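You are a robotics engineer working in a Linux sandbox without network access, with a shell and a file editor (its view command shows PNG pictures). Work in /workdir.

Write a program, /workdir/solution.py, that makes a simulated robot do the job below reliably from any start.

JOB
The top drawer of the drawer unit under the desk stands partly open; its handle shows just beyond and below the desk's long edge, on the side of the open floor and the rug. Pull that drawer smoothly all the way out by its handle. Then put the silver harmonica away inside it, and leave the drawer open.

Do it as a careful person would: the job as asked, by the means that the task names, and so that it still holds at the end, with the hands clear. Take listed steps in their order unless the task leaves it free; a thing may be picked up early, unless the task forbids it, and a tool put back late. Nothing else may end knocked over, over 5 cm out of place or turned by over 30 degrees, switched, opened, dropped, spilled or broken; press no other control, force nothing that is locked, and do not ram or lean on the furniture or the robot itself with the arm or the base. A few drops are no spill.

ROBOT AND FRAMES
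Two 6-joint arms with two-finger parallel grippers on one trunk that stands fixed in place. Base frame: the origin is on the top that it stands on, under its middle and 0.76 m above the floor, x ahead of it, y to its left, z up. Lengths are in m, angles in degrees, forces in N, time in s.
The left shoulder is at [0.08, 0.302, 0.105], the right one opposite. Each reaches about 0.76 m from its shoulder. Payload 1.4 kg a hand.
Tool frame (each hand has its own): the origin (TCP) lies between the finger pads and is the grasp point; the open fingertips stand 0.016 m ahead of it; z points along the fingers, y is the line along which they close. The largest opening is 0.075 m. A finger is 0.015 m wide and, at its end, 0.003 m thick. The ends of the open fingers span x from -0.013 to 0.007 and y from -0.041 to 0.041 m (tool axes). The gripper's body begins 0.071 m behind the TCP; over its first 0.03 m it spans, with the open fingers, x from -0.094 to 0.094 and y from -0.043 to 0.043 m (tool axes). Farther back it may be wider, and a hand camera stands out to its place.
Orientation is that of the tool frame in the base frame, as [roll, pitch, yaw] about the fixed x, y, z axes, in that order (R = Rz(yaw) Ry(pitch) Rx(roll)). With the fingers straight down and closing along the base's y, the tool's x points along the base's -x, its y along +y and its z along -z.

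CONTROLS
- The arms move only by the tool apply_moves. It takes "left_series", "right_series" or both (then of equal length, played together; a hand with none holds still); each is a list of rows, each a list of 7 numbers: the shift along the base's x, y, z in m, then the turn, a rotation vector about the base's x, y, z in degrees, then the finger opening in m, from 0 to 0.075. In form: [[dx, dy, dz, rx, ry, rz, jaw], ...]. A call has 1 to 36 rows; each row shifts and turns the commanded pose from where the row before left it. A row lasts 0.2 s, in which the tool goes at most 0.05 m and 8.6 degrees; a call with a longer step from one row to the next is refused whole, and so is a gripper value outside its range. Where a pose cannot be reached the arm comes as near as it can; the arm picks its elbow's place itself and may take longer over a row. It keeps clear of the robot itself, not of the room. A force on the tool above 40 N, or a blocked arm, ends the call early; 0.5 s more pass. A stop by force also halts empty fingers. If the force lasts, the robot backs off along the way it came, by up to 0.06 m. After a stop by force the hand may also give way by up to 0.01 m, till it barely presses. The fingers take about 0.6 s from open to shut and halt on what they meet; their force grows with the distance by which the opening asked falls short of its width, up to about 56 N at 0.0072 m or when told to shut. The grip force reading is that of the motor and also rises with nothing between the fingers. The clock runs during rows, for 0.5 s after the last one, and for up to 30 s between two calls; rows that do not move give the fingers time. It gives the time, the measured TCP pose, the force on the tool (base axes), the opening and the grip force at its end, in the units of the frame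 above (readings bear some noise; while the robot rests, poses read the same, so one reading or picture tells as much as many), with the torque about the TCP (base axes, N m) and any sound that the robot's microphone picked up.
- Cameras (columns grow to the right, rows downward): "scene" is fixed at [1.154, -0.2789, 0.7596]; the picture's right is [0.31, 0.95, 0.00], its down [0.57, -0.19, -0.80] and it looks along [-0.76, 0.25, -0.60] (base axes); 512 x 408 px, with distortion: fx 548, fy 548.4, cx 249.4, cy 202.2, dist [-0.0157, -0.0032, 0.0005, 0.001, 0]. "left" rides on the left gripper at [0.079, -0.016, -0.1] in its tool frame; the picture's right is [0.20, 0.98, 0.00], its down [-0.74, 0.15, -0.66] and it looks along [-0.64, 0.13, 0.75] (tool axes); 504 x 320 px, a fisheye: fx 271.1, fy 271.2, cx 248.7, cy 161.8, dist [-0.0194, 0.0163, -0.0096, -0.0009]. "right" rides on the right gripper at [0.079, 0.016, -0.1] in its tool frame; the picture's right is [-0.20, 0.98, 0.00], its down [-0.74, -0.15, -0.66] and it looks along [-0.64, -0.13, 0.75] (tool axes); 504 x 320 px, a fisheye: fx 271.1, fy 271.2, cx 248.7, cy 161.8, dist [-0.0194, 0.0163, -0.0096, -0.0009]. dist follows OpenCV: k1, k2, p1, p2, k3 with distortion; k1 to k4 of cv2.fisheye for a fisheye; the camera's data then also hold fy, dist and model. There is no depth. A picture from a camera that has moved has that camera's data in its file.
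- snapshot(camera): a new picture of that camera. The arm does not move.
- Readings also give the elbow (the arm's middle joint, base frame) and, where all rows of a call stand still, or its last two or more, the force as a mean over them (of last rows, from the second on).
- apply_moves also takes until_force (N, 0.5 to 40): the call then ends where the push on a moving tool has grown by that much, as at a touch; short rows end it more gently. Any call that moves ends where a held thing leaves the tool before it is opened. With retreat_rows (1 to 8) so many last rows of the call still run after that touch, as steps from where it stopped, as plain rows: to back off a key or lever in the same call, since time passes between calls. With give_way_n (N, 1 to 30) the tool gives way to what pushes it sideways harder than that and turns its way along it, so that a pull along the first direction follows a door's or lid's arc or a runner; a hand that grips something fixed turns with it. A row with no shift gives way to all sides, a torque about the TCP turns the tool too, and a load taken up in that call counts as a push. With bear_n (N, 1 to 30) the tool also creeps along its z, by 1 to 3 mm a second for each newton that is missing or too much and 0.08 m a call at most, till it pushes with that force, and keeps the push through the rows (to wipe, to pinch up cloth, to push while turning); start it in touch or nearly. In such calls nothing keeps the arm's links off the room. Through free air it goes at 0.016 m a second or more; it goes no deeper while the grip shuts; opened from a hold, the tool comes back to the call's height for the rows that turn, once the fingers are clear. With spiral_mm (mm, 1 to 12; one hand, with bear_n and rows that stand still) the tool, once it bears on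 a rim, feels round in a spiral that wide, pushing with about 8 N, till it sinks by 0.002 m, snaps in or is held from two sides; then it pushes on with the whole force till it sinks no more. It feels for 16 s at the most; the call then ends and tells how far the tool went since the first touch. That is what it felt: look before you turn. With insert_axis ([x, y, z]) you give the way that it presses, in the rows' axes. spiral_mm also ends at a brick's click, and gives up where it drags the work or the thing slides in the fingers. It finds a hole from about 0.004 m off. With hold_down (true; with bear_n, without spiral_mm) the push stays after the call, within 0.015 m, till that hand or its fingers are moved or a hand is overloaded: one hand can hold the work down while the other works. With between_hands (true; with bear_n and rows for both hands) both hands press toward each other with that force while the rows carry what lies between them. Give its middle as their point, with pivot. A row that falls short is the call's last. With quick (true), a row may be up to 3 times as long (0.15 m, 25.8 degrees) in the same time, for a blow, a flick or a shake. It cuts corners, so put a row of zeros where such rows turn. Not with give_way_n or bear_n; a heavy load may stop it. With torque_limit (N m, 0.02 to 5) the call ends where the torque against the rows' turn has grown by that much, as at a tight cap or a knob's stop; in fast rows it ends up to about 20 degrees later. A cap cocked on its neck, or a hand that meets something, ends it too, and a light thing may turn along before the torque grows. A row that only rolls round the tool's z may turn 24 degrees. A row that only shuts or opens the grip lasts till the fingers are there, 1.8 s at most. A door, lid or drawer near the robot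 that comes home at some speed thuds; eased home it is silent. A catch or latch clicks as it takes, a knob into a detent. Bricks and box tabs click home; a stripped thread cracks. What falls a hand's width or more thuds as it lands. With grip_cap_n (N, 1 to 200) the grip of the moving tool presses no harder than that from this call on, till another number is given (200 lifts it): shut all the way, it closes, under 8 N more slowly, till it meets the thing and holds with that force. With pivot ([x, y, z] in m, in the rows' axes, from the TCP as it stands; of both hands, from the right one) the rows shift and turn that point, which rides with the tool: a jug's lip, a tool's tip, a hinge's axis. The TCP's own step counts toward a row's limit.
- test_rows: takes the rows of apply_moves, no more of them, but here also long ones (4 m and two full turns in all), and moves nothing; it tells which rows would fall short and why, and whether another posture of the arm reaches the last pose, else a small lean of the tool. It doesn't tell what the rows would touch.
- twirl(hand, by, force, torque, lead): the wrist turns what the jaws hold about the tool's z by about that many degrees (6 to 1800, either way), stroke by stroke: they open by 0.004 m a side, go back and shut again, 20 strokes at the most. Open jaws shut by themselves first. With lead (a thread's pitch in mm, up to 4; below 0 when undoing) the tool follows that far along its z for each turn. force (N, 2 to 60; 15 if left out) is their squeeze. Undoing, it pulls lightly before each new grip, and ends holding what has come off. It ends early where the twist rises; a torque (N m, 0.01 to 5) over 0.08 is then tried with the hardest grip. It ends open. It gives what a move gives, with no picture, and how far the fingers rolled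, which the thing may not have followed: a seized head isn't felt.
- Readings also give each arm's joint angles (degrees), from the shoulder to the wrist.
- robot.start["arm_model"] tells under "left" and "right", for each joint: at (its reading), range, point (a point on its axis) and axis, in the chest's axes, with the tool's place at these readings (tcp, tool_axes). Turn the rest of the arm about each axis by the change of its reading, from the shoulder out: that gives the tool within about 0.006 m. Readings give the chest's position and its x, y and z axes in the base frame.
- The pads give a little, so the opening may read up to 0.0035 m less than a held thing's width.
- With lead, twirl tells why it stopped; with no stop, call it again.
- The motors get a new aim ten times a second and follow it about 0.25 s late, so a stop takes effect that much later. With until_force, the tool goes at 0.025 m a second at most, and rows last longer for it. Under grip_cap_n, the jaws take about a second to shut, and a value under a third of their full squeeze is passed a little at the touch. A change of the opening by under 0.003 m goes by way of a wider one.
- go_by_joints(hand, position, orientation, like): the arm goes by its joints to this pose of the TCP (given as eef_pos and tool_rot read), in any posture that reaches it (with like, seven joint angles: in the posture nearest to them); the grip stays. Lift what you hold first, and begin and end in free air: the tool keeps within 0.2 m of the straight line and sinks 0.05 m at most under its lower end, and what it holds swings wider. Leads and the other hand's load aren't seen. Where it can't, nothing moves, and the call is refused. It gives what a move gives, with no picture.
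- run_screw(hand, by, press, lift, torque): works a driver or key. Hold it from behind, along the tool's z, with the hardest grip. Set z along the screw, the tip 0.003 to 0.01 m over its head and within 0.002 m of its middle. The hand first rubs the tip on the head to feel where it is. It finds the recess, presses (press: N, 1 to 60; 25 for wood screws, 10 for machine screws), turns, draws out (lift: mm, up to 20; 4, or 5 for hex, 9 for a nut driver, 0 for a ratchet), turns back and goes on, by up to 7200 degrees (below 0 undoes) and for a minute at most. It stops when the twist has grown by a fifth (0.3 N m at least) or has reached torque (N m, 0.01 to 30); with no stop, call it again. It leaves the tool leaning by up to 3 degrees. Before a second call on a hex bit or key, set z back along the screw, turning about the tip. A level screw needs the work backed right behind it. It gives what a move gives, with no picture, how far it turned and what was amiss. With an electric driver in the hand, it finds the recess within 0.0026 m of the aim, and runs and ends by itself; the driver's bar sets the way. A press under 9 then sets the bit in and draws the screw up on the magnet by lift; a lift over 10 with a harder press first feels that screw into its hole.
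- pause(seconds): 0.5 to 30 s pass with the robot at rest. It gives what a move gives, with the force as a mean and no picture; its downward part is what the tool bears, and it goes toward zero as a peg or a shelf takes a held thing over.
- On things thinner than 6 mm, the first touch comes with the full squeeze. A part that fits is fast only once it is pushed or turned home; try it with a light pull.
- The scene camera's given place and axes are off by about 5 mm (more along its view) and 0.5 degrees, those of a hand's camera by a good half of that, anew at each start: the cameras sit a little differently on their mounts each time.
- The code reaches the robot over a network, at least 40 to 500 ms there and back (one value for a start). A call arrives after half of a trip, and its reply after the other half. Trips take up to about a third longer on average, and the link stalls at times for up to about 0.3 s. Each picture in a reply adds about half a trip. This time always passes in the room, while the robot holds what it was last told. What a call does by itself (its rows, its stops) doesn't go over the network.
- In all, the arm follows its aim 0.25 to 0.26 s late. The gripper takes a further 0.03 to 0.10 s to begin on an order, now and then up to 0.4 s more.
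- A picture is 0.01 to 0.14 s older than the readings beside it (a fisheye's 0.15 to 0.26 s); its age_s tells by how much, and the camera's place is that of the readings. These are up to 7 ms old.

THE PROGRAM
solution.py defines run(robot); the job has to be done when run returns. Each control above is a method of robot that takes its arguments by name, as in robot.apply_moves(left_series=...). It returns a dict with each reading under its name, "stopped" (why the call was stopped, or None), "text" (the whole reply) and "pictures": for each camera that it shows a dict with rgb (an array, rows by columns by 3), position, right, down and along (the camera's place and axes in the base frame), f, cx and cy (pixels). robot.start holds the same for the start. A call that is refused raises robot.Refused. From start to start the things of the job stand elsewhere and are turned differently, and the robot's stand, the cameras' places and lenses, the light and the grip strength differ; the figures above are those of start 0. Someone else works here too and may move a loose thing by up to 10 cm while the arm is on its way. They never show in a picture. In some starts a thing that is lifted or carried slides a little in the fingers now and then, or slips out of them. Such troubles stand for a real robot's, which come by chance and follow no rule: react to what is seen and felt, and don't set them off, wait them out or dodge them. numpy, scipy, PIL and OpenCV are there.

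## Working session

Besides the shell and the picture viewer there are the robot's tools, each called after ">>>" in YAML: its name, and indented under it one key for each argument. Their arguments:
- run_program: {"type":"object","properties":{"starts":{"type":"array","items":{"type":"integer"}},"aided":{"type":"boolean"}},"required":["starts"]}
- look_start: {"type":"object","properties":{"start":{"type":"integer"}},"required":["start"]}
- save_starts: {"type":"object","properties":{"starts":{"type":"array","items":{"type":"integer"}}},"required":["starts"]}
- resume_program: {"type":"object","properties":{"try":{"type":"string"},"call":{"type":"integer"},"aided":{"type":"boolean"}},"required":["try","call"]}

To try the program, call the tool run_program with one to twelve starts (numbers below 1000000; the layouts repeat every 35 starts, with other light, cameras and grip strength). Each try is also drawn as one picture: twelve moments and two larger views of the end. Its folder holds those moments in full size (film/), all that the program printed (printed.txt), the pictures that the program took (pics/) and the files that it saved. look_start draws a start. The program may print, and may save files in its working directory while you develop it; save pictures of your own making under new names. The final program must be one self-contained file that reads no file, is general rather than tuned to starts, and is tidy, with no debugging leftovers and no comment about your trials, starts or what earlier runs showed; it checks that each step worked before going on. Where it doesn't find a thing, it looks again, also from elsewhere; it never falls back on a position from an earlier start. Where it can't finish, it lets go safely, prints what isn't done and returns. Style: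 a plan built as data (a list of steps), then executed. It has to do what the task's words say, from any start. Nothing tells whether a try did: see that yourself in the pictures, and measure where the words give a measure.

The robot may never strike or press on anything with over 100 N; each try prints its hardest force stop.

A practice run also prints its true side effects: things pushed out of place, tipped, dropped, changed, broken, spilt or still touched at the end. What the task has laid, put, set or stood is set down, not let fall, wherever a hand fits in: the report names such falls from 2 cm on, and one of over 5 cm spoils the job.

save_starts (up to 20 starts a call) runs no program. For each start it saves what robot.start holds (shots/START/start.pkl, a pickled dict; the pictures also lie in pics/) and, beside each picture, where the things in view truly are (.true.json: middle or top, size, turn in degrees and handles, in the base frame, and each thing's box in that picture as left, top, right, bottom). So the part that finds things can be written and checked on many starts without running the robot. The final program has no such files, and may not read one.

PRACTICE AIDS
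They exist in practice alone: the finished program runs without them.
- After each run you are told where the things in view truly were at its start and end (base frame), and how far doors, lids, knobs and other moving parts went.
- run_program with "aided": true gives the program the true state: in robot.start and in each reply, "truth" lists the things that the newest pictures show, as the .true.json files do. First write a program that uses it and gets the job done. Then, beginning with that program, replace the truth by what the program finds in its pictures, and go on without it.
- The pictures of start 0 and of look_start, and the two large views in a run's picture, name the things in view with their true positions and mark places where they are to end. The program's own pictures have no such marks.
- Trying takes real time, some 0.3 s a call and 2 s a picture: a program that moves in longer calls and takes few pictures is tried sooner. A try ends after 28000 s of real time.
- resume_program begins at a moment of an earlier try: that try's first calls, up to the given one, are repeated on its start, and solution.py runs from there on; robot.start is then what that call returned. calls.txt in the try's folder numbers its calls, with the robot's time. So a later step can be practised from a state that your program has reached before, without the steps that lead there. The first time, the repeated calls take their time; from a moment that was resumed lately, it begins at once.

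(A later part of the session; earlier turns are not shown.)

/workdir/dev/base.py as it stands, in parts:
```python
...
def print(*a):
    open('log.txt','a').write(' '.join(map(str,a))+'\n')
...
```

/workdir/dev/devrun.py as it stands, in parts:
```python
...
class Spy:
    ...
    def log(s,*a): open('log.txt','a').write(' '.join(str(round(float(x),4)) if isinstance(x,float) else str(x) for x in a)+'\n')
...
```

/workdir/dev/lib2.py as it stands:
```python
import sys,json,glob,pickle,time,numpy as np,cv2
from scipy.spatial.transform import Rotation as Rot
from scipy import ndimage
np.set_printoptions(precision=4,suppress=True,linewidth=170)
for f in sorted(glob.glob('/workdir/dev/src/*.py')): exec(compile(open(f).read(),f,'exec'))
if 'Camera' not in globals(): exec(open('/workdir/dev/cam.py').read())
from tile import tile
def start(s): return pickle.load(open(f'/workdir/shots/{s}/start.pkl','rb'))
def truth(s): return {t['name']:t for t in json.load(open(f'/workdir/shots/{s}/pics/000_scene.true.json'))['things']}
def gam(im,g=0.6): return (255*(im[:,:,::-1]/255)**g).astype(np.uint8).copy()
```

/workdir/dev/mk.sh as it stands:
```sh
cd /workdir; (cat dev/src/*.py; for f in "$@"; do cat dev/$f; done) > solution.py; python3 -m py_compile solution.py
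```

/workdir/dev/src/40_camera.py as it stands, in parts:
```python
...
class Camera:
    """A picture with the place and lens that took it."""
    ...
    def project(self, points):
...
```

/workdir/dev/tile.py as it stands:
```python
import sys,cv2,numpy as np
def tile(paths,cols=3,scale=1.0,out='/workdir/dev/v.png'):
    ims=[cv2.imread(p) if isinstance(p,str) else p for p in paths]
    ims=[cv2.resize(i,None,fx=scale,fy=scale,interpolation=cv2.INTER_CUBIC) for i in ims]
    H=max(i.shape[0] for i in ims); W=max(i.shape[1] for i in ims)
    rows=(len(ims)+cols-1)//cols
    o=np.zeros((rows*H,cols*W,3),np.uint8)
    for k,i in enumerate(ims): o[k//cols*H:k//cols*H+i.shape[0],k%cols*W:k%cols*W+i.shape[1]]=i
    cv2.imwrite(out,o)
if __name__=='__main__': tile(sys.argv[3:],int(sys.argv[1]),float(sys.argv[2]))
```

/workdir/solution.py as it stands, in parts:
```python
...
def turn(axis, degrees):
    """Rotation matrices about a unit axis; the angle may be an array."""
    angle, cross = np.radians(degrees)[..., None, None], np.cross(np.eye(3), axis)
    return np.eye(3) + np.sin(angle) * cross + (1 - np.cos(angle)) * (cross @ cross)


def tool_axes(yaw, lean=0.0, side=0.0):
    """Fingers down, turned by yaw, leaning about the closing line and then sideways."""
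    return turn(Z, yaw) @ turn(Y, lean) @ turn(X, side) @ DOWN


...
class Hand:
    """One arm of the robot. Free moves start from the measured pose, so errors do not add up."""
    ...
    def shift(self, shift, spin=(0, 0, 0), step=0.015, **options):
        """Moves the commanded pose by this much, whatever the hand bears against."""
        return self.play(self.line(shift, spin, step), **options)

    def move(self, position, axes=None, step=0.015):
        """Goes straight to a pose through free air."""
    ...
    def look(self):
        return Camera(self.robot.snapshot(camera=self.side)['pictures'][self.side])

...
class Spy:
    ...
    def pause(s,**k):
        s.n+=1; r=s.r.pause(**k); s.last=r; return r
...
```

View /workdir/dev/v.png

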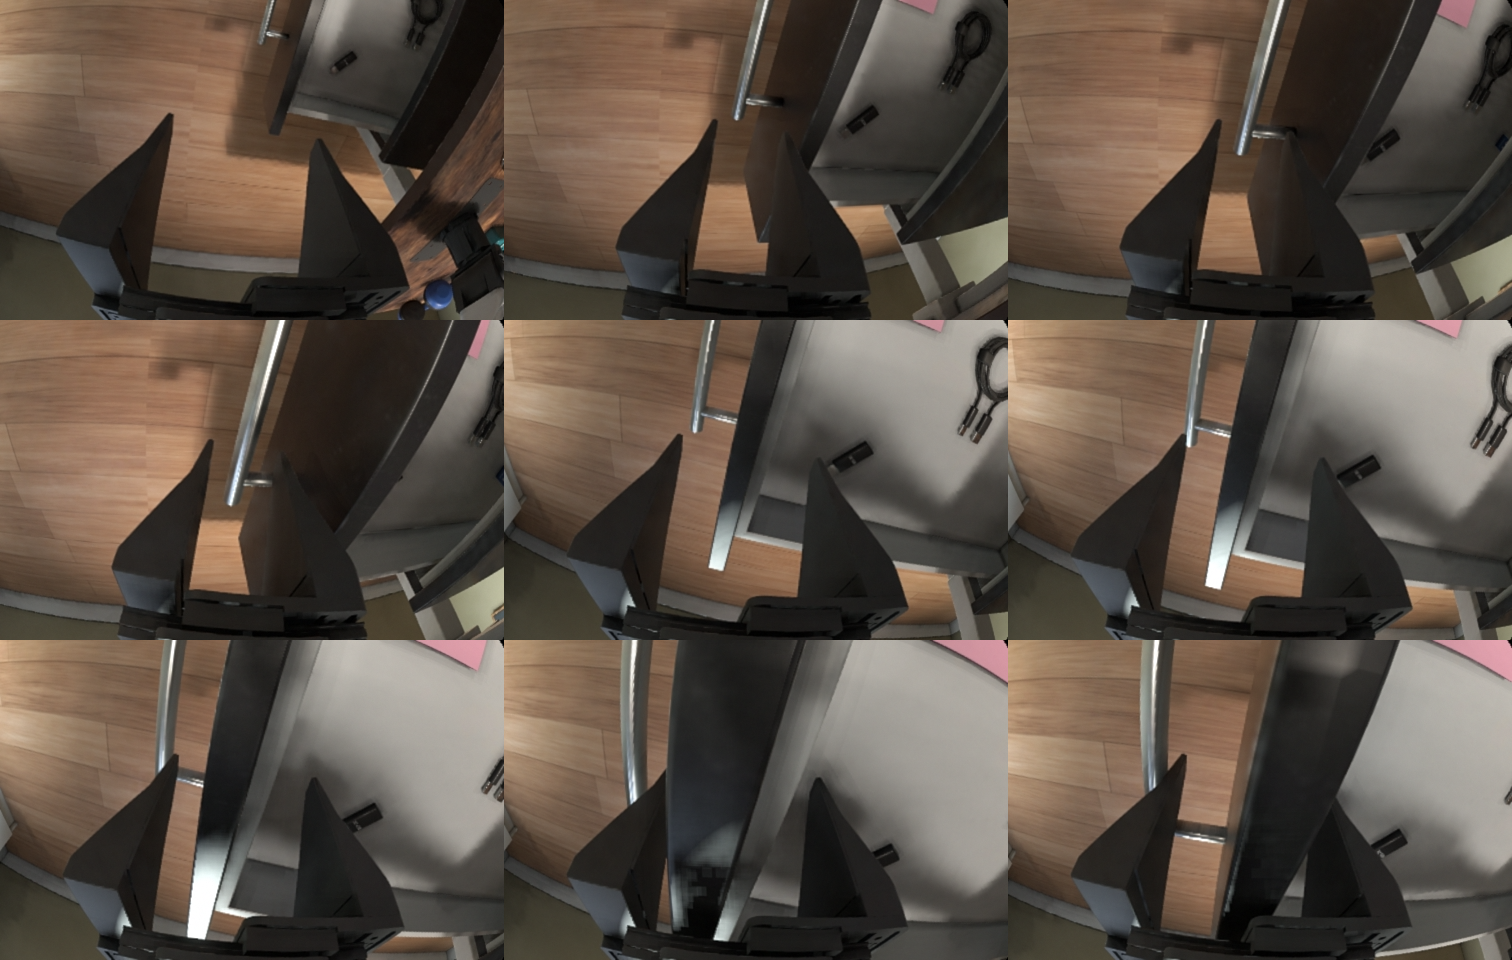

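```bash
cd /workdir/dev; head -2 ../runs/010_start3/moves.txt | cut -c1-200; python3 - <<'E'
from lib2 import *
ims=[gam(start(s)['pictures']['scene']['rgb'],0.7) for s in (8,3,19)]
for f in (glob.glob('../runs/010_start8/*_scene.pkl')[0:0]+sorted(glob.glob('../runs/010_start8/*_scene.pkl'))[:2]+sorted(glob.glob('../runs/010_start3/*_scene.pkl'))[1:2]): ims.append(gam(pickle.load(open(f,'rb'))['pic']['rgb'],0.7))
tile(ims,3,1.0)
for s in range(25):
    st=start(s); T=truth(s); print(s,st['right_eef_pos'],st['left_eef_pos'],T['top pedestal drawer']['handles'][0][:2],[ (k,v['centre']) for k,v in T.items() if 'chair' in k or 'stool' in k])
E
```

```text
1 make_room right t=3.5 n=14 d=[ 0.1075 -0.3129  0.0191] p=[0.3814, -0.3006, 0.1405] F=[-3.1, 0.2, -1.6] T=[0.0, -0.04, -0.03] w=0.0751 g=0.0 r=[179.8, 0.2, 179.8] q=[-0.2, 20.8, 0.0, 76.3, 82.7, 89.8
4 survey_handle left t=7.8 n=15 d=[ 0.1572 -0.2159 -0.0602] p=[0.419, 0.1713, 0.0608] F=[-2.9, 1.3, -1.0] T=[-0.02, 0.0, -0.05] w=0.0753 g=0.1 r=[179.8, -0.1, -90.3] q=[13.2, 22.8, 0.0, 91.8, 65.7, 89
0 [0.3983, -0.2974, 0.131] [0.3054, 0.3326, 0.1772] [0.328, 0.22] []
1 [0.3992, -0.297, 0.1305] [0.2557, 0.3296, 0.1772] [0.378, 0.22] []
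2 [0.3994, -0.2973, 0.131] [0.2623, 0.293, 0.177] [0.328, 0.12] []
3 [0.2724, 0.0128, 0.1209] [0.2629, 0.3859, 0.1203] [0.328, 0.22] []
4 [0.399, -0.2971, 0.131] [0.278, 0.3998, 0.1768] [0.328, 0.22] []
5 [0.3979, -0.2976, 0.1309] [0.3168, 0.3302, 0.1769] [0.328, 0.22] []
6 [0.3977, -0.2973, 0.1312] [0.2635, 0.2917, 0.1771] [0.328, 0.22] []
7 [0.3988, -0.2975, 0.1311] [0.3222, 0.3569, 0.1761] [0.378, 0.22] []
8 [0.2827, 0.0269, 0.1198] [0.271, 0.3471, 0.1274] [0.328, 0.17] []
9 [0.3989, -0.2975, 0.1307] [0.2829, 0.2752, 0.1768] [0.378, 0.12] []
10 [0.399, -0.2974, 0.131] [0.27, 0.2862, 0.1773] [0.328, 0.12] []
11 [0.398, -0.2973, 0.1313] [0.2915, 0.3916, 0.1771] [0.328, 0.22] []
12 [0.2723, 0.0125, 0.1208] [0.336, 0.3479, 0.1204] [0.378, 0.17] []
13 [0.3977, -0.2978, 0.131] [0.2682, 0.2866, 0.177] [0.328, 0.12] []
14 [0.3979, -0.2977, 0.1314] [0.2825, 0.386, 0.1773] [0.328, 0.22] []
15 [0.3967, -0.2973, 0.1311] [0.2645, 0.3534, 0.1771] [0.328, 0.22] []
16 [0.3971, -0.2975, 0.1297] [0.2784, 0.2783, 0.1772] [0.328, 0.12] []
17 [0.2689, -0.0432, 0.1209] [0.2991, 0.2565, 0.1311] [0.328, 0.12] []
18 [0.3973, -0.2972, 0.1311] [0.2682, 0.3669, 0.1769] [0.328, 0.12] []
19 [0.2665, -0.0544, 0.1207] [0.3966, 0.3451, 0.1208] [0.378, 0.12] []
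20 [0.3987, -0.2975, 0.1311] [0.2531, 0.3767, 0.1769] [0.328, 0.22] []
21 [0.2727, 0.0047, 0.1208] [0.3874, 0.3598, 0.1203] [0.378, 0.17] []
22 [0.4, -0.2972, 0.131] [0.2987, 0.3433, 0.1772] [0.378, 0.17] []
23 [0.2723, 0.0215, 0.121] [0.2723, 0.2842, 0.1199] [0.328, 0.22] []
24 [0.3988, -0.2976, 0.1313] [0.2922, 0.3284, 0.1775] [0.328, 0.12] []
```

View /workdir/dev/v.png

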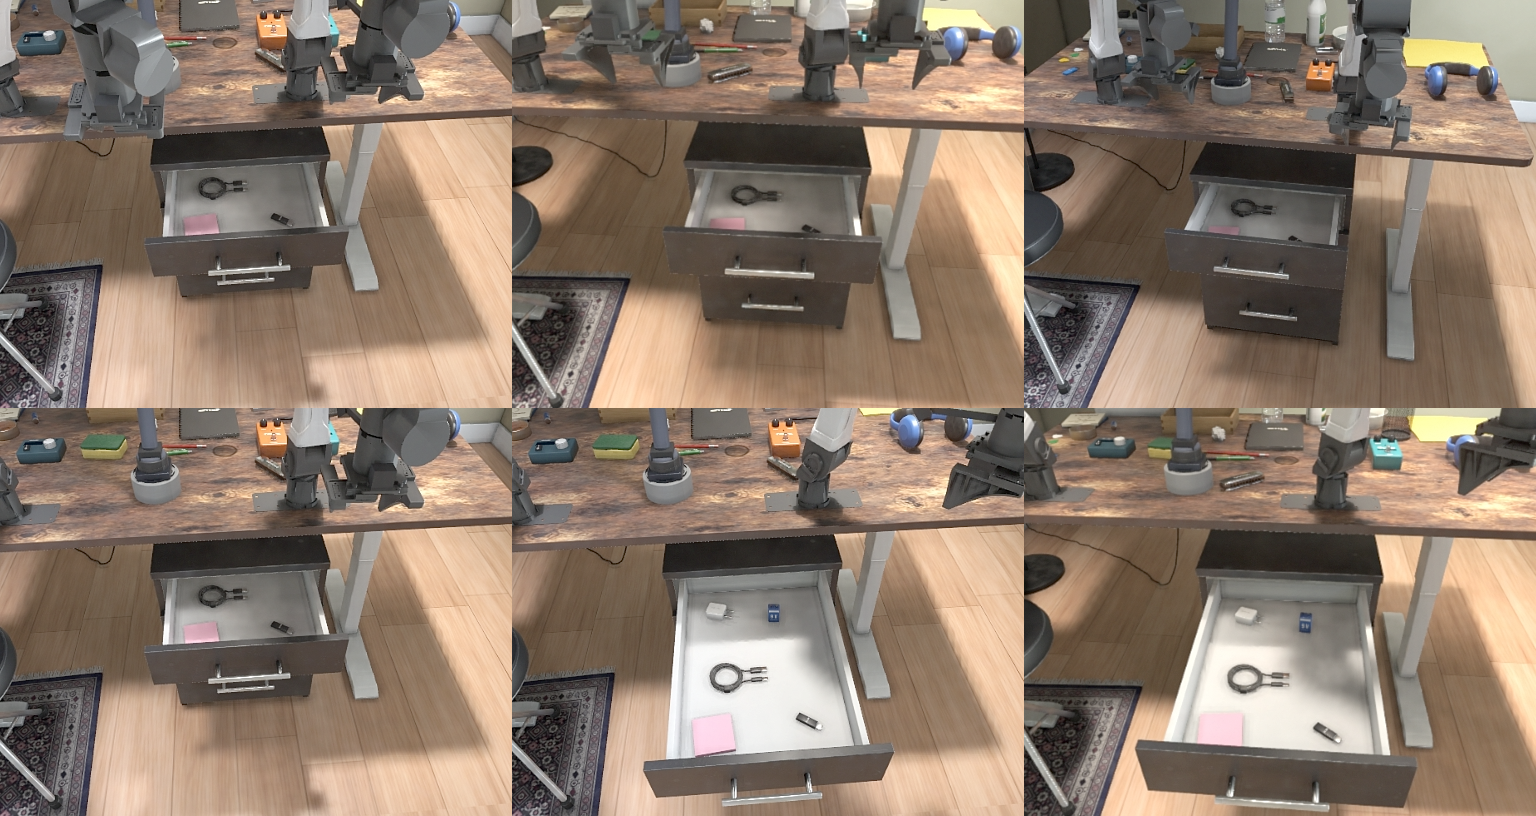

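```bash
cd /workdir; sh dev/mk.sh; cat >> solution.py <<'E'
def run(robot):
    L=Hand(robot,'left'); R=Hand(robot,'right'); R.look()
    L.move(np.array([0.36,0.15,0.2]),turn(X,-60)@tool_axes(90.0).T.T@turn(Z,0) if False else tool_axes(-90.0,-30),step=0.03); L.look()
    print(robot.pause(seconds=1.0)['right_wrist_torque'])
    R.shift((0,0,0.06)); print(R.reading['right_wrist_torque'],R.reading['right_tool_rot'],R.position); L.look()
E
```

```text
(no output)
```

>>> resume_program:
  try: "010_start8"
  call: 3
  aided: true

```text
start 8: the program ran to its end; ended at 13 s after 6 calls; force stops 0; side effects: pedestal drawer3 was not taken as far as it goes; picture: runs/011_start8/film.png
truly, at the start (base frame, m): top pedestal drawer middle [0.087, 0.17, -0.257], slid to 0.21 (shut 0.0, open 0.455); harmonica middle [-0.057, 0.254, 0.011], turned -147.0 degrees; top pedestal drawer inside top [0.027, 0.17, -0.27], turned 90.0 degrees; sticky notes middle [0.192, 0.07, -0.265], turned 96.0 degrees; memory stick middle [0.178, 0.257, -0.266], turned 145.0 degrees; drive pedal footswitch middle [-0.144, 0.265, 0.046], slid to -0.0 (shut 0.0, open 0.002)
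truly, at the end (base frame, m): top pedestal drawer middle [0.087, 0.17, -0.257], slid to 0.21 (shut 0.0, open 0.455); harmonica middle [-0.057, 0.254, 0.011], turned -147.0 degrees; top pedestal drawer inside top [0.027, 0.17, -0.27], turned 90.0 degrees; forward arrow key middle [0.435, -0.664, 0.009], slid to -0.0 (shut 0.0, open 0.002); down arrow key middle [0.453, -0.663, 0.009], slid to -0.0 (shut 0.0, open 0.002); back arrow key middle [0.471, -0.662, 0.009], slid to -0.0 (shut 0.0, open 0.002); menu key middle [0.489, -0.66, 0.009], slid to -0.0 (shut 0.0, open 0.002); second alt key middle [0.51, -0.659, 0.009], slid to -0.0 (shut 0.0, open 0.002); second shift key middle [0.443, -0.682, 0.01], slid to -0.0 (shut 0.0, open 0.002); up arrow key middle [0.468, -0.68, 0.01], slid to -0.0 (shut 0.0, open 0.002); slash key middle [0.486, -0.679, 0.01], slid to -0.0 (shut 0.0, open 0.002); full stop key middle [0.505, -0.677, 0.01], slid to -0.0 (shut 0.0, open 0.002); space key middle [0.569, -0.654, 0.009], slid to -0.0 (shut 0.0, open 0.002); comma key middle [0.523, -0.676, 0.01], slid to -0.0 (shut 0.0, open 0.002); computer mouse middle [0.303, -0.693, 0.023], turned -172.0 degrees; letter m key middle [0.541, -0.674, 0.01], slid to -0.0 (shut 0.0, open 0.002)
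truly, parts that move: top pedestal drawer slides from 0 (shut) to 455 (open) mm: 210 at the start, 210 to 210 on the way, 210 at the end; drive pedal footswitch slides from 0 (shut) to 2 (open) mm: -0 at the start, -0 to -0 on the way, -0 at the end; forward arrow key slides from 0 (shut) to 2 (open) mm: -0 at the start, -0 to -0 on the way, -0 at the end; down arrow key slides from 0 (shut) to 2 (open) mm: -0 at the start, -0 to -0 on the way, -0 at the end; back arrow key slides from 0 (shut) to 2 (open) mm: -0 at the start, -0 to -0 on the way, -0 at the end; menu key slides from 0 (shut) to 2 (open) mm: -0 at the start, -0 to -0 on the way, -0 at the end; second alt key slides from 0 (shut) to 2 (open) mm: -0 at the start, -0 to -0 on the way, -0 at the end; second shift key slides from 0 (shut) to 2 (open) mm: -0 at the start, -0 to -0 on the way, -0 at the end
[0.04, -0.93, -0.01]
[0.07, -1.0, 0.02] [-179.9, 3.3, 179.9] [ 0.3926 -0.3006  0.1358]
```

```bash
cd /workdir/dev; ls ../runs/011_start8/pics/*.png; python3 tile.py 3 1.0 $(ls ../runs/011_start8/pics/*.png | tail -3)
```

```text
../runs/011_start8/pics/005_right.png
../runs/011_start8/pics/007_left.png
../runs/011_start8/pics/011_left.png
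```

View /workdir/dev/v.png

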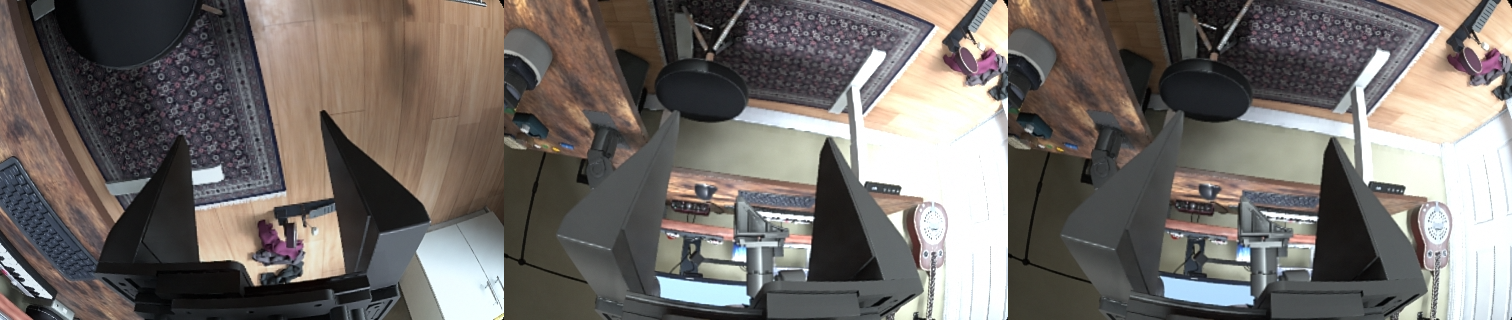

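```bash
cd /workdir; sh dev/mk.sh; cat >> solution.py <<'E'
def run(robot):
    L=Hand(robot,'left'); R=Hand(robot,'right')
    def p(): print(R.position,R.reading['right_tool_rot'],R.reading['right_wrist_force'],R.reading['right_wrist_torque'],R.posture,R.reading['stopped'],R.reading['text'][:200] if 'short' in R.reading['text'] else '')
    R.shift((0,0,0.06)); p(); print(R.reading['text'][:700])
    R.shift((0,0.05,0.0)); p()
    R.shift((0,0.05,0.0)); p()
    R.shift((0,0.05,0.0)); p()
    L.move(np.array([0.4,0.2,0.25]),tool_axes(-90.0,-45),step=0.03); L.look()
    raise SystemExit
E
```

```text
(no output)
```

>>> resume_program:
  try: "010_start8"
  call: 3
  aided: true

```text
start 8: the program crashed; ended at 17 s after 7 calls; force stops 0; side effects: pedestal drawer3 was not taken as far as it goes; picture: runs/012_start8/film.png
truly, at the start (base frame, m): top pedestal drawer middle [0.087, 0.17, -0.257], slid to 0.21 (shut 0.0, open 0.455); harmonica middle [-0.057, 0.254, 0.011], turned -147.0 degrees; top pedestal drawer inside top [0.027, 0.17, -0.27], turned 90.0 degrees; sticky notes middle [0.192, 0.07, -0.265], turned 96.0 degrees; memory stick middle [0.178, 0.257, -0.266], turned 145.0 degrees; drive pedal footswitch middle [-0.144, 0.265, 0.046], slid to -0.0 (shut 0.0, open 0.002)
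truly, at the end (base frame, m): top pedestal drawer middle [0.087, 0.17, -0.257], slid to 0.21 (shut 0.0, open 0.455); harmonica middle [-0.057, 0.254, 0.011], turned -147.0 degrees; top pedestal drawer inside top [0.027, 0.17, -0.27], turned 90.0 degrees
truly, parts that move: top pedestal drawer slides from 0 (shut) to 455 (open) mm: 210 at the start, 210 to 210 on the way, 210 at the end; drive pedal footswitch slides from 0 (shut) to 2 (open) mm: -0 at the start, -0 to -0 on the way, -0 at the end; forward arrow key slides from 0 (shut) to 2 (open) mm: -0 at the start, -0 to -0 on the way, -0 at the end; down arrow key slides from 0 (shut) to 2 (open) mm: -0 at the start, -0 to -0 on the way, -0 at the end; back arrow key slides from 0 (shut) to 2 (open) mm: -0 at the start, -0 to -0 on the way, -0 at the end; menu key slides from 0 (shut) to 2 (open) mm: -0 at the start, -0 to -0 on the way, -0 at the end; second alt key slides from 0 (shut) to 2 (open) mm: -0 at the start, -0 to -0 on the way, -0 at the end; second shift key slides from 0 (shut) to 2 (open) mm: -0 at the start, -0 to -0 on the way, -0 at the end
[ 0.3924 -0.3004  0.1351] [-179.9, 3.3, 180.0] [0.5, 0.5, -4.5] [0.01, -0.99, 0.01] [ 0.  20.3 77.7 78.6 90.1  0. ] None time: 6.8
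left_eef_pos: [0.271, 0.3471, 0.1274]
left_tool_rot: [-179.8, 0.1, -179.8]
left_wrist_force: [-0.5, 0.3, -0.3]
left_wrist_torque: [-0.04, -0.01, 0.03]
left_grip_width: 0.0751
left_grip_force
time: 6.8
left_eef_pos: [0.271, 0.3471, 0.1274]
left_tool_rot: [-179.8, 0.1, -179.8]
left_wrist_force: [-0.5, 0.3, -0.3]
left_wrist_torque: [-0.04, -0.01, 0.03]
left_grip_width: 0.0751
left_grip_force: 0.0
left_joint angles: [-10.6, -2.8, 0.0, 106.8, 76.0, 89.8, -10.4]
left_elbow: [0.0664, 0.3018, 0.3674]
right_eef_pos: [0.3924, -0.3004, 0.1351]
right_tool_rot: [-179.9, 3.3, 180.0]
right_wrist_force: [0.5, 0.5, -4.5]
right_wrist_torque: [0.01, -0.99, 0.01]
right_grip_width: 0.0751
right_grip_force: 0.1
right_joint angles: [0.0, 20.3, 0.0, 77.7, 78.6, 90.1, 0.0]
right_elbow: [0.172, -0.3004, 0.3518]
right hand out of reach, approached as far as the arm can: row 1 (row 1: joint 4 at its end (1
[ 0.3921 -0.2473  0.137 ] [179.2, 3.8, -179.7] [-5.6, -0.5, -5.4] [0.1, -0.99, -0.01] [ 7.9 20.5 77.  78.6 89.8  7.6] None 
[ 0.3912 -0.1925  0.1358] [177.8, 4.1, -179.5] [-4.6, -1.6, -4.8] [0.24, -1.02, 0.02] [15.6 22.4 74.7 78.3 89.  15.1] None 
[ 0.3912 -0.1924  0.1358] [177.8, 4.1, -179.5] [-4.8, -0.8, -5.5] [0.26, -1.01, 0.05] [15.6 22.4 74.7 78.3 89.  15.1] None time: 11.5
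left_eef_pos: [0.271, 0.3471, 0.1274]
left_tool_rot: [-179.8, 0.1, -179.8]
left_wrist_force: [-0.7, -0.6, 1.0]
left_wrist_torque: [0.01, 0.06, 0.03]
left_grip_width: 0.0751
left_grip_force:
Traceback (most recent call last):
  File "solution.py", line 778, in run
    L.move(np.array([0.4,0.2,0.25]),tool_axes(-90.0,-45),step=0.03); L.look()
    ~~~~~~^^^^^^^^^^^^^^^^^^^^^^^^^^^^^^^^^^^^^^^^^^^^^^^^^^^^^^^^^
  File "solution.py", line 241, in move
    raise Trouble(f'the {self.side} arm did not get to where it should')
<run_path>.Trouble: the left arm did not get to where it should
```

```bash
cd /workdir/dev; python3 - <<'E'
from lib2 import *
import re
for s in range(25):
    st=start(s); print(s,st['right_joint angles'][4],st['left_joint angles'][4],st['right_wrist_torque'],st['left_wrist_torque'],st['arm_model']['right']['range'][4],np.round(st['pictures']['scene']['position'],2))
for f in sorted(glob.glob('../runs/0*/moves.txt')):
    v=[]
    for l in open(f):
        q=re.search(r'q=(\[.*?\])',l); T=re.search(r'T=(\[.*?\])',l)
        if q and T: v.append((eval(q[1])[4],l.split()[2],eval(T[1])))
    print(f,sorted(v)[-3:])
E
```

```text
0 82.2 87.6 [0.0, -0.05, 0.01] [-0.03, 0.01, 0.0] [-88.0, 88.0] [ 1.15 -0.28  0.76]
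1 81.9 87.6 [-0.02, -0.03, -0.02] [0.01, -0.01, 0.05] [-88.0, 88.0] [0.83 0.04 0.71]
2 82.0 87.5 [0.01, 0.01, -0.04] [0.03, -0.04, -0.01] [-88.0, 88.0] [1.16 0.33 0.73]
3 82.2 74.4 [-0.04, -0.03, 0.0] [-0.01, 0.0, -0.02] [-88.0, 88.0] [0.93 0.25 0.39]
4 82.0 86.9 [0.01, -0.01, 0.0] [0.01, 0.02, 0.0] [-88.0, 88.0] [0.91 0.11 0.57]
5 82.3 87.7 [-0.05, -0.02, 0.0] [0.01, -0.03, 0.03] [-88.0, 88.0] [ 1.25 -0.09  0.67]
6 82.3 87.6 [0.02, 0.0, -0.01] [-0.04, -0.01, 0.02] [-88.0, 88.0] [0.92 0.12 0.56]
7 82.0 87.7 [-0.02, 0.0, 0.02] [0.02, -0.02, 0.0] [-88.0, 88.0] [ 1.02 -0.02  0.47]
8 78.5 76.0 [0.02, -0.03, 0.01] [-0.02, 0.0, 0.0] [-88.0, 88.0] [0.85 0.14 0.51]
9 82.2 87.1 [0.04, -0.01, 0.0] [0.0, 0.01, -0.03] [-88.0, 88.0] [1.21 0.42 0.67]
10 82.1 87.5 [-0.02, -0.02, -0.03] [-0.01, 0.01, -0.01] [-88.0, 88.0] [0.96 0.09 0.47]
11 82.3 87.3 [-0.03, -0.03, 0.0] [0.01, -0.01, 0.01] [-88.0, 88.0] [ 0.99 -0.13  0.98]
12 82.3 75.3 [0.03, 0.06, 0.01] [-0.01, 0.02, -0.02] [-88.0, 88.0] [0.83 0.38 0.56]
13 82.3 87.7 [-0.01, -0.01, 0.03] [-0.04, 0.03, 0.03] [-88.0, 88.0] [0.87 0.26 0.54]
14 82.3 87.0 [0.02, 0.02, -0.02] [-0.03, 0.0, -0.02] [-88.0, 88.0] [1.26 0.23 0.65]
15 82.5 87.4 [0.03, -0.01, 0.02] [0.02, 0.01, 0.01] [-88.0, 88.0] [ 1.15 -0.33  0.74]
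16 82.7 87.4 [0.02, -0.02, -0.01] [-0.01, 0.01, -0.03] [-88.0, 88.0] [ 0.71 -0.06  0.75]
17 77.6 76.8 [-0.01, 0.0, 0.04] [-0.01, -0.01, -0.01] [-88.0, 88.0] [ 0.81 -0.01  0.55]
18 82.4 87.3 [0.02, -0.01, 0.02] [-0.01, -0.02, -0.02] [-88.0, 88.0] [0.84 0.02 0.65]
19 76.9 79.6 [-0.01, 0.02, 0.03] [0.02, -0.03, -0.02] [-88.0, 88.0] [1.26 0.31 0.58]
20 82.0 87.5 [-0.01, -0.03, 0.02] [0.0, -0.02, 0.02] [-88.0, 88.0] [ 0.89 -0.18  0.55]
21 81.7 79.0 [-0.01, -0.02, -0.01] [-0.02, 0.01, 0.02] [-88.0, 88.0] [0.89 0.14 0.53]
22 81.9 87.5 [0.02, -0.03, 0.04] [-0.02, -0.03, 0.0] [-88.0, 88.0] [0.91 0.01 0.62]
23 83.1 74.3 [0.01, 0.02, 0.0] [-0.04, -0.01, 0.01] [-88.0, 88.0] [0.77 0.22 0.59]
24 82.1 87.7 [0.0, -0.01, 0.0] [-0.01, -0.02, -0.05] [-88.0, 88.0] [1.34 0.5  1.1 ]
../runs/008_start10/moves.txt [(77.8, 'left', [0.0, -0.05, 0.03]), (77.8, 'left', [0.01, -0.03, 0.03]), (87.5, 'left', [0.02, -0.02, -0.01])]
../runs/008_start5/moves.txt [(77.8, 'left', [0.0, -0.04, 0.0]), (77.8, 'left', [0.03, 0.02, 0.05]), (87.7, 'left', [0.0, 0.02, 0.0])]
../runs/008_start9/moves.txt [(36.7, 'left', [0.03, 0.05, -0.04]), (55.2, 'left', [0.16, 0.16, -0.18]), (87.1, 'left', [0.03, 0.01, 0.01])]
../runs/010_start3/moves.txt [(77.9, 'left', [0.01, 0.0, 0.01]), (78.0, 'left', [-0.01, -0.04, -0.03]), (82.7, 'right', [0.0, -0.04, -0.03])]
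../runs/010_start8/moves.txt [(78.5, 'right', [0.04, -0.83, -0.01]), (78.6, 'right', [0.02, -0.99, 0.04]), (79.4, 'left', [0.04, 0.03, -0.01])]
../runs/010_start9/moves.txt [(77.9, 'left', [0.01, 0.04, 0.04]), (78.7, 'left', [0.02, 0.03, -0.01]), (83.7, 'left', [0.02, -0.04, 0.01])]
```

```bash
cd /workdir; sh dev/mk.sh; cat >> solution.py <<'E'
def run(robot):
    L=Hand(robot,'left'); R=Hand(robot,'right')
    def p(H): print(H.position,H.reading[H.side+'_tool_rot'],H.reading[H.side+'_wrist_torque'],H.posture,H.reading['stopped'])
    p(R)
    for a in (10,10,-10,-10,-4,-4):
        R.shift((0,0,0),(0,a,0)); p(R)
    for a in (-5,-5):
        L.shift((0,0,0),(0,a,0)); p(L)
E
```

```text
(no output)
```

>>> resume_program:
  try: "010_start8"
  call: 1
  aided: true

```text
start 8: the program ran to its end; ended at 16 s after 8 calls; force stops 0; side effects: pedestal drawer3 was not taken as far as it goes; picture: runs/013_start8/film.png
truly, at the start (base frame, m): top pedestal drawer middle [0.087, 0.17, -0.257], slid to 0.21 (shut 0.0, open 0.455); harmonica middle [-0.057, 0.254, 0.011], turned -147.0 degrees; top pedestal drawer inside top [0.027, 0.17, -0.27], turned 90.0 degrees; sticky notes middle [0.192, 0.07, -0.265], turned 96.0 degrees; memory stick middle [0.178, 0.257, -0.266], turned 145.0 degrees; drive pedal footswitch middle [-0.144, 0.265, 0.046], slid to -0.0 (shut 0.0, open 0.002)
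truly, at the end (base frame, m): top pedestal drawer middle [0.087, 0.17, -0.257], slid to 0.21 (shut 0.0, open 0.455); harmonica middle [-0.057, 0.254, 0.011], turned -147.0 degrees; top pedestal drawer inside top [0.027, 0.17, -0.27], turned 90.0 degrees; forward arrow key middle [0.435, -0.664, 0.009], slid to -0.0 (shut 0.0, open 0.002); down arrow key middle [0.453, -0.663, 0.009], slid to -0.0 (shut 0.0, open 0.002); back arrow key middle [0.471, -0.662, 0.009], slid to -0.0 (shut 0.0, open 0.002); menu key middle [0.489, -0.66, 0.009], slid to -0.0 (shut 0.0, open 0.002); second alt key middle [0.51, -0.659, 0.009], slid to -0.0 (shut 0.0, open 0.002); second shift key middle [0.443, -0.682, 0.01], slid to -0.0 (shut 0.0, open 0.002); up arrow key middle [0.468, -0.68, 0.01], slid to -0.0 (shut 0.0, open 0.002); slash key middle [0.486, -0.679, 0.01], slid to -0.0 (shut 0.0, open 0.002); computer mouse middle [0.303, -0.693, 0.023], turned -172.0 degrees; memory stick middle [0.178, 0.257, -0.266], turned 145.0 degrees; full stop key middle [0.505, -0.677, 0.01], slid to -0.0 (shut 0.0, open 0.002); comma key middle [0.523, -0.676, 0.01], slid to -0.0 (shut 0.0, open 0.002); space key middle [0.569, -0.654, 0.009], slid to -0.0 (shut 0.0, open 0.002)
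truly, parts that move: top pedestal drawer slides from 0 (shut) to 455 (open) mm: 210 at the start, 210 to 210 on the way, 210 at the end; drive pedal footswitch slides from 0 (shut) to 2 (open) mm: -0 at the start, -0 to -0 on the way, -0 at the end; forward arrow key slides from 0 (shut) to 2 (open) mm: -0 at the start, -0 to -0 on the way, -0 at the end; down arrow key slides from 0 (shut) to 2 (open) mm: -0 at the start, -0 to -0 on the way, -0 at the end; back arrow key slides from 0 (shut) to 2 (open) mm: -0 at the start, -0 to -0 on the way, -0 at the end; menu key slides from 0 (shut) to 2 (open) mm: -0 at the start, -0 to -0 on the way, -0 at the end; second alt key slides from 0 (shut) to 2 (open) mm: -0 at the start, -0 to -0 on the way, -0 at the end; second shift key slides from 0 (shut) to 2 (open) mm: -0 at the start, -0 to -0 on the way, -0 at the end
[ 0.3985 -0.2982  0.1375] [179.7, 4.5, 179.9] [0.01, -0.48, -0.04] [ 0.2 20.6 76.6 78.2 89.8  0.3] None
[ 0.4195 -0.2987  0.1283] [179.9, 4.9, -180.0] [0.03, -1.04, 0.0] [ 0.1 25.1 72.4 77.6 89.9  0.1] None
[ 0.4191 -0.2988  0.1254] [179.9, 4.4, 180.0] [0.0, -1.11, 0.01] [ 0.1 25.5 72.6 77.5 89.9  0.1] None
[ 0.3758 -0.299   0.1329] [179.9, 3.6, 179.9] [0.05, 0.04, 0.06] [ 0.1 16.1 83.9 76.4 89.9  0.2] None
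[ 0.3757 -0.2989  0.1327] [180.0, 13.7, 179.9] [0.04, 0.06, -0.01] [ 0.2  6.4 95.3 64.6 90.1  0.3] None
[ 0.3762 -0.2992  0.1329] [-180.0, 17.4, 179.8] [0.01, 0.06, -0.02] [ 0.2  3.1 99.2 60.3 90.1  0.3] None
[ 0.3761 -0.2993  0.133 ] [-179.9, 21.5, 180.0] [-0.01, -0.01, 0.03] [  0.2  -0.7 103.6  55.6  90.2   0.2] None
[0.2702 0.3479 0.1274] [-179.9, 4.7, -179.7] [0.01, 0.06, 0.01] [-11.4  -7.1 110.   72.5  89.  -11.1] None
[0.2697 0.3476 0.1272] [179.8, 9.5, -179.5] [-0.02, 0.02, 0.02] [-11.9 -11.7 113.6  68.7  88.3 -11.2] None
```

```bash
cd /workdir/dev; python3 - <<'E'
from lib2 import *
for s in range(25):
    st=start(s); o=[]
    for h in ('left','right'):
        R=Rot.from_euler('xyz',st[h+'_tool_rot'],degrees=True).as_matrix(); p=st['pictures'][h]
        o+=[np.round((np.array(p['position'])-st[h+'_eef_pos'])@R,3),np.round(np.array(p['along'])@R,2),round(p['f'])]
    print(s,*o,st['right_joint angles'][6],st['pictures']['scene']['rgb'].shape[:2],round(st['pictures']['scene']['f']))
E
```

```text
0 [ 0.079 -0.017 -0.1  ] [-0.64  0.13  0.75] 271 [ 0.08   0.017 -0.099] [-0.64 -0.13  0.75] 271 0.5 (408, 512) 548
1 [ 0.078 -0.016 -0.099] [-0.64  0.13  0.75] 271 [ 0.078  0.014 -0.1  ] [-0.64 -0.13  0.75] 271 0.5 (408, 512) 360
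2 [ 0.078 -0.016 -0.1  ] [-0.64  0.13  0.75] 271 [ 0.079  0.015 -0.1  ] [-0.64 -0.13  0.75] 271 0.5 (408, 512) 481
3 [ 0.079 -0.017 -0.1  ] [-0.64  0.13  0.75] 271 [ 0.08   0.017 -0.1  ] [-0.64 -0.13  0.75] 271 50.3 (408, 512) 454
4 [ 0.079 -0.017 -0.1  ] [-0.64  0.13  0.75] 271 [ 0.08   0.017 -0.099] [-0.64 -0.13  0.75] 271 0.4 (408, 512) 356
5 [ 0.08  -0.016 -0.1  ] [-0.64  0.13  0.75] 271 [ 0.079  0.018 -0.099] [-0.64 -0.13  0.75] 271 0.5 (408, 512) 518
6 [ 0.079 -0.017 -0.099] [-0.64  0.13  0.75] 271 [ 0.08   0.015 -0.099] [-0.64 -0.13  0.75] 271 0.2 (408, 512) 358
7 [ 0.078 -0.016 -0.099] [-0.64  0.14  0.75] 271 [ 0.078  0.014 -0.099] [-0.64 -0.13  0.75] 271 0.5 (408, 512) 358
8 [ 0.078 -0.016 -0.1  ] [-0.64  0.13  0.75] 271 [ 0.077  0.016 -0.099] [-0.64 -0.13  0.75] 271 51.2 (408, 512) 446
9 [ 0.079 -0.017 -0.1  ] [-0.64  0.13  0.76] 271 [ 0.08   0.017 -0.1  ] [-0.64 -0.13  0.75] 271 0.5 (408, 512) 496
10 [ 0.078 -0.016 -0.099] [-0.64  0.13  0.76] 271 [ 0.078  0.015 -0.099] [-0.64 -0.13  0.75] 271 0.6 (408, 512) 351
11 [ 0.078 -0.016 -0.099] [-0.64  0.13  0.75] 271 [ 0.077  0.015 -0.099] [-0.64 -0.13  0.75] 271 0.5 (408, 512) 548
12 [ 0.079 -0.016 -0.1  ] [-0.64  0.13  0.75] 271 [ 0.078  0.017 -0.1  ] [-0.64 -0.13  0.75] 271 50.3 (408, 512) 451
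13 [ 0.078 -0.016 -0.1  ] [-0.64  0.13  0.75] 271 [ 0.078  0.014 -0.099] [-0.64 -0.13  0.76] 271 0.7 (408, 512) 351
14 [ 0.079 -0.016 -0.099] [-0.64  0.13  0.75] 271 [ 0.078  0.017 -0.1  ] [-0.64 -0.13  0.75] 271 0.6 (408, 512) 506
15 [ 0.078 -0.016 -0.099] [-0.64  0.13  0.75] 271 [ 0.078  0.015 -0.1  ] [-0.64 -0.13  0.75] 271 0.7 (408, 512) 548
16 [ 0.079 -0.015 -0.1  ] [-0.64  0.13  0.75] 271 [ 0.077  0.017 -0.099] [-0.64 -0.13  0.75] 271 0.5 (408, 512) 368
17 [ 0.078 -0.015 -0.099] [-0.64  0.13  0.75] 271 [ 0.077  0.017 -0.099] [-0.64 -0.13  0.75] 271 44.8 (408, 512) 455
18 [ 0.08  -0.016 -0.1  ] [-0.64  0.13  0.76] 271 [ 0.079  0.018 -0.1  ] [-0.64 -0.13  0.76] 271 0.5 (408, 512) 352
19 [ 0.078 -0.016 -0.099] [-0.64  0.13  0.75] 271 [ 0.077  0.016 -0.1  ] [-0.64 -0.13  0.75] 271 43.8 (408, 512) 548
20 [ 0.079 -0.015 -0.1  ] [-0.64  0.13  0.75] 271 [ 0.077  0.017 -0.099] [-0.64 -0.13  0.75] 271 0.5 (408, 512) 404
21 [ 0.079 -0.017 -0.1  ] [-0.64  0.13  0.75] 271 [ 0.08   0.017 -0.099] [-0.64 -0.13  0.76] 271 49.6 (408, 512) 437
22 [ 0.079 -0.016 -0.1  ] [-0.64  0.13  0.76] 271 [ 0.079  0.018 -0.1  ] [-0.64 -0.13  0.76] 271 0.5 (408, 512) 356
23 [ 0.079 -0.016 -0.1  ] [-0.64  0.13  0.75] 271 [ 0.077  0.017 -0.099] [-0.64 -0.13  0.75] 271 51.1 (408, 512) 441
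24 [ 0.078 -0.017 -0.099] [-0.64  0.14  0.75] 271 [ 0.08   0.015 -0.099] [-0.64 -0.13  0.75] 271 0.5 (408, 512) 548
```

```bash
cd /workdir/dev
python3 - <<'E'
from lib2 import *
ims=[]
for s in range(25):
    c=Camera(start(s)['pictures']['scene']); h=np.array(truth(s)['harmonica']['centre']) if 'harmonica' in truth(s) else np.array([0.03,0.15,0])
    u,v=c.project(h).astype(int); im=cv2.copyMakeBorder(gam(c.rgb,0.8),60,60,60,60,cv2.BORDER_CONSTANT)
    o=cv2.resize(im[v+60-30:v+60+30,u+60-50:u+60+50],None,fx=3,fy=3,interpolation=cv2.INTER_CUBIC); cv2.putText(o,str(s),(3,14),0,0.5,(0,255,255),1); ims.append(o)
tile(ims,5,1.0)
E
```

```text
(no output)
```

View /workdir/dev/v.png

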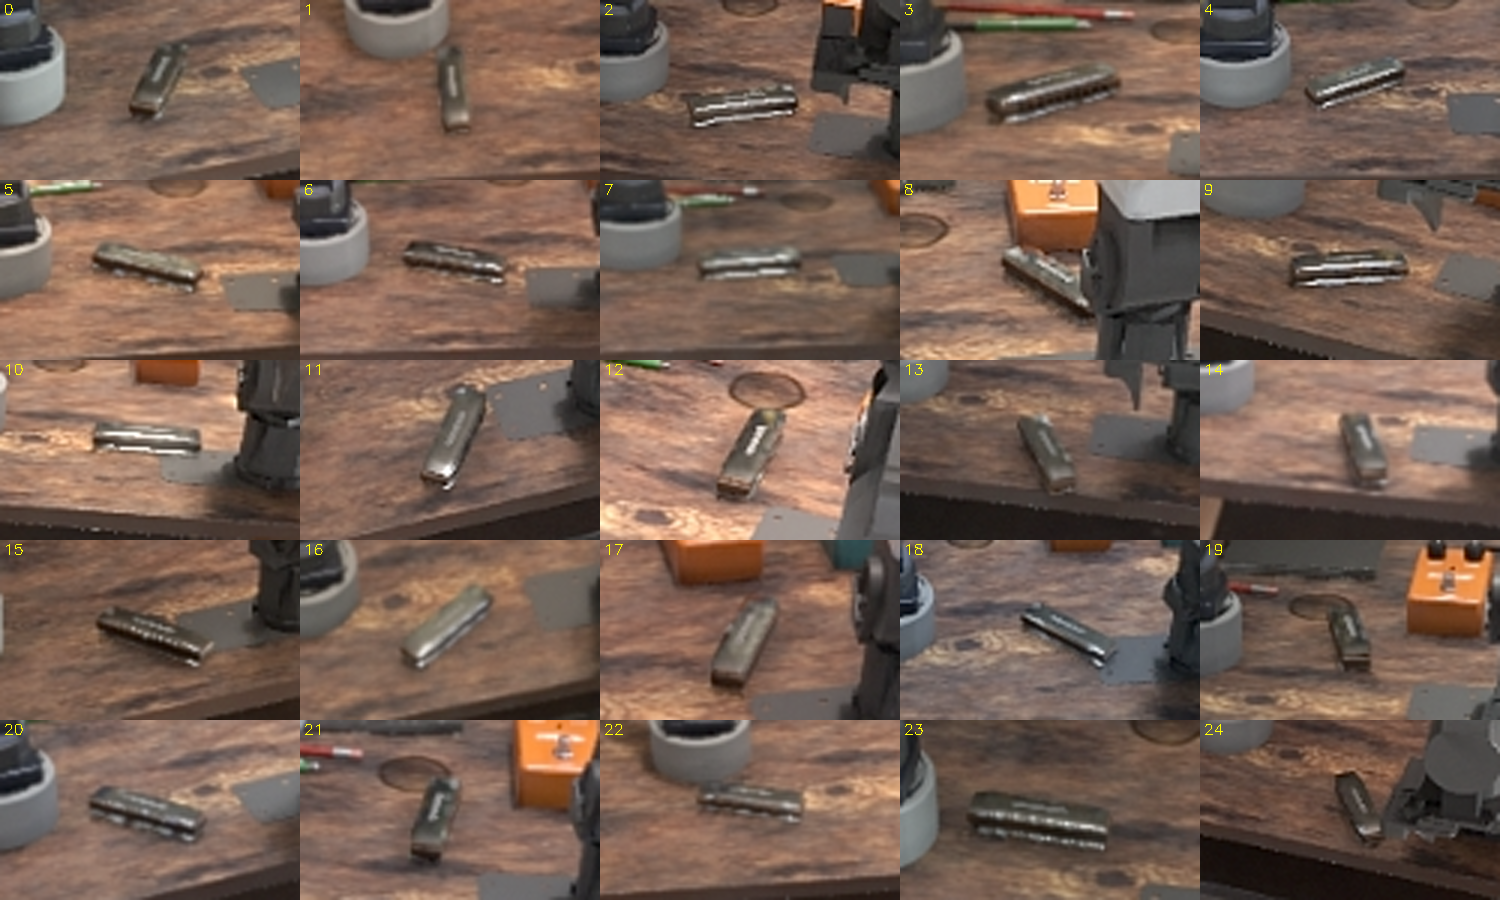

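```bash
cd /workdir/dev; cat > t19.py <<'E'
from lib2 import *
def feats(rgb):
    L=np.log(cv2.GaussianBlur(rgb.astype(np.float32),(0,0),0.8)+6); a=L[...,0]-L[...,1]; b=L[...,1]-L[...,2]; return a,b
ims=[]
def show(f,lo,hi): return cv2.cvtColor((np.clip((f-lo)/(hi-lo),0,1)*255).astype(np.uint8),cv2.COLOR_GRAY2BGR)
for s in (0,2,7,8,15,18,22,24):
    c=Camera(start(s)['pictures']['scene']); h=np.array(truth(s)['harmonica']['centre'])
    u,v=c.project(h).astype(int); rgb=cv2.copyMakeBorder(c.rgb,90,90,90,90,cv2.BORDER_CONSTANT)[v+90-40:v+90+40,u+90-85:u+90+85]
    a,b=feats(rgb)
    for im in (gam(rgb,0.8),show(-a,-0.45,0.05),show(-(a-0.7*b),-0.25,0.1),show(b,-0.1,0.4)): ims.append(cv2.resize(im,None,fx=2.2,fy=2.2))
tile(ims,4,1.0)
E
python3 t19.py
```

```text
(no output)
```

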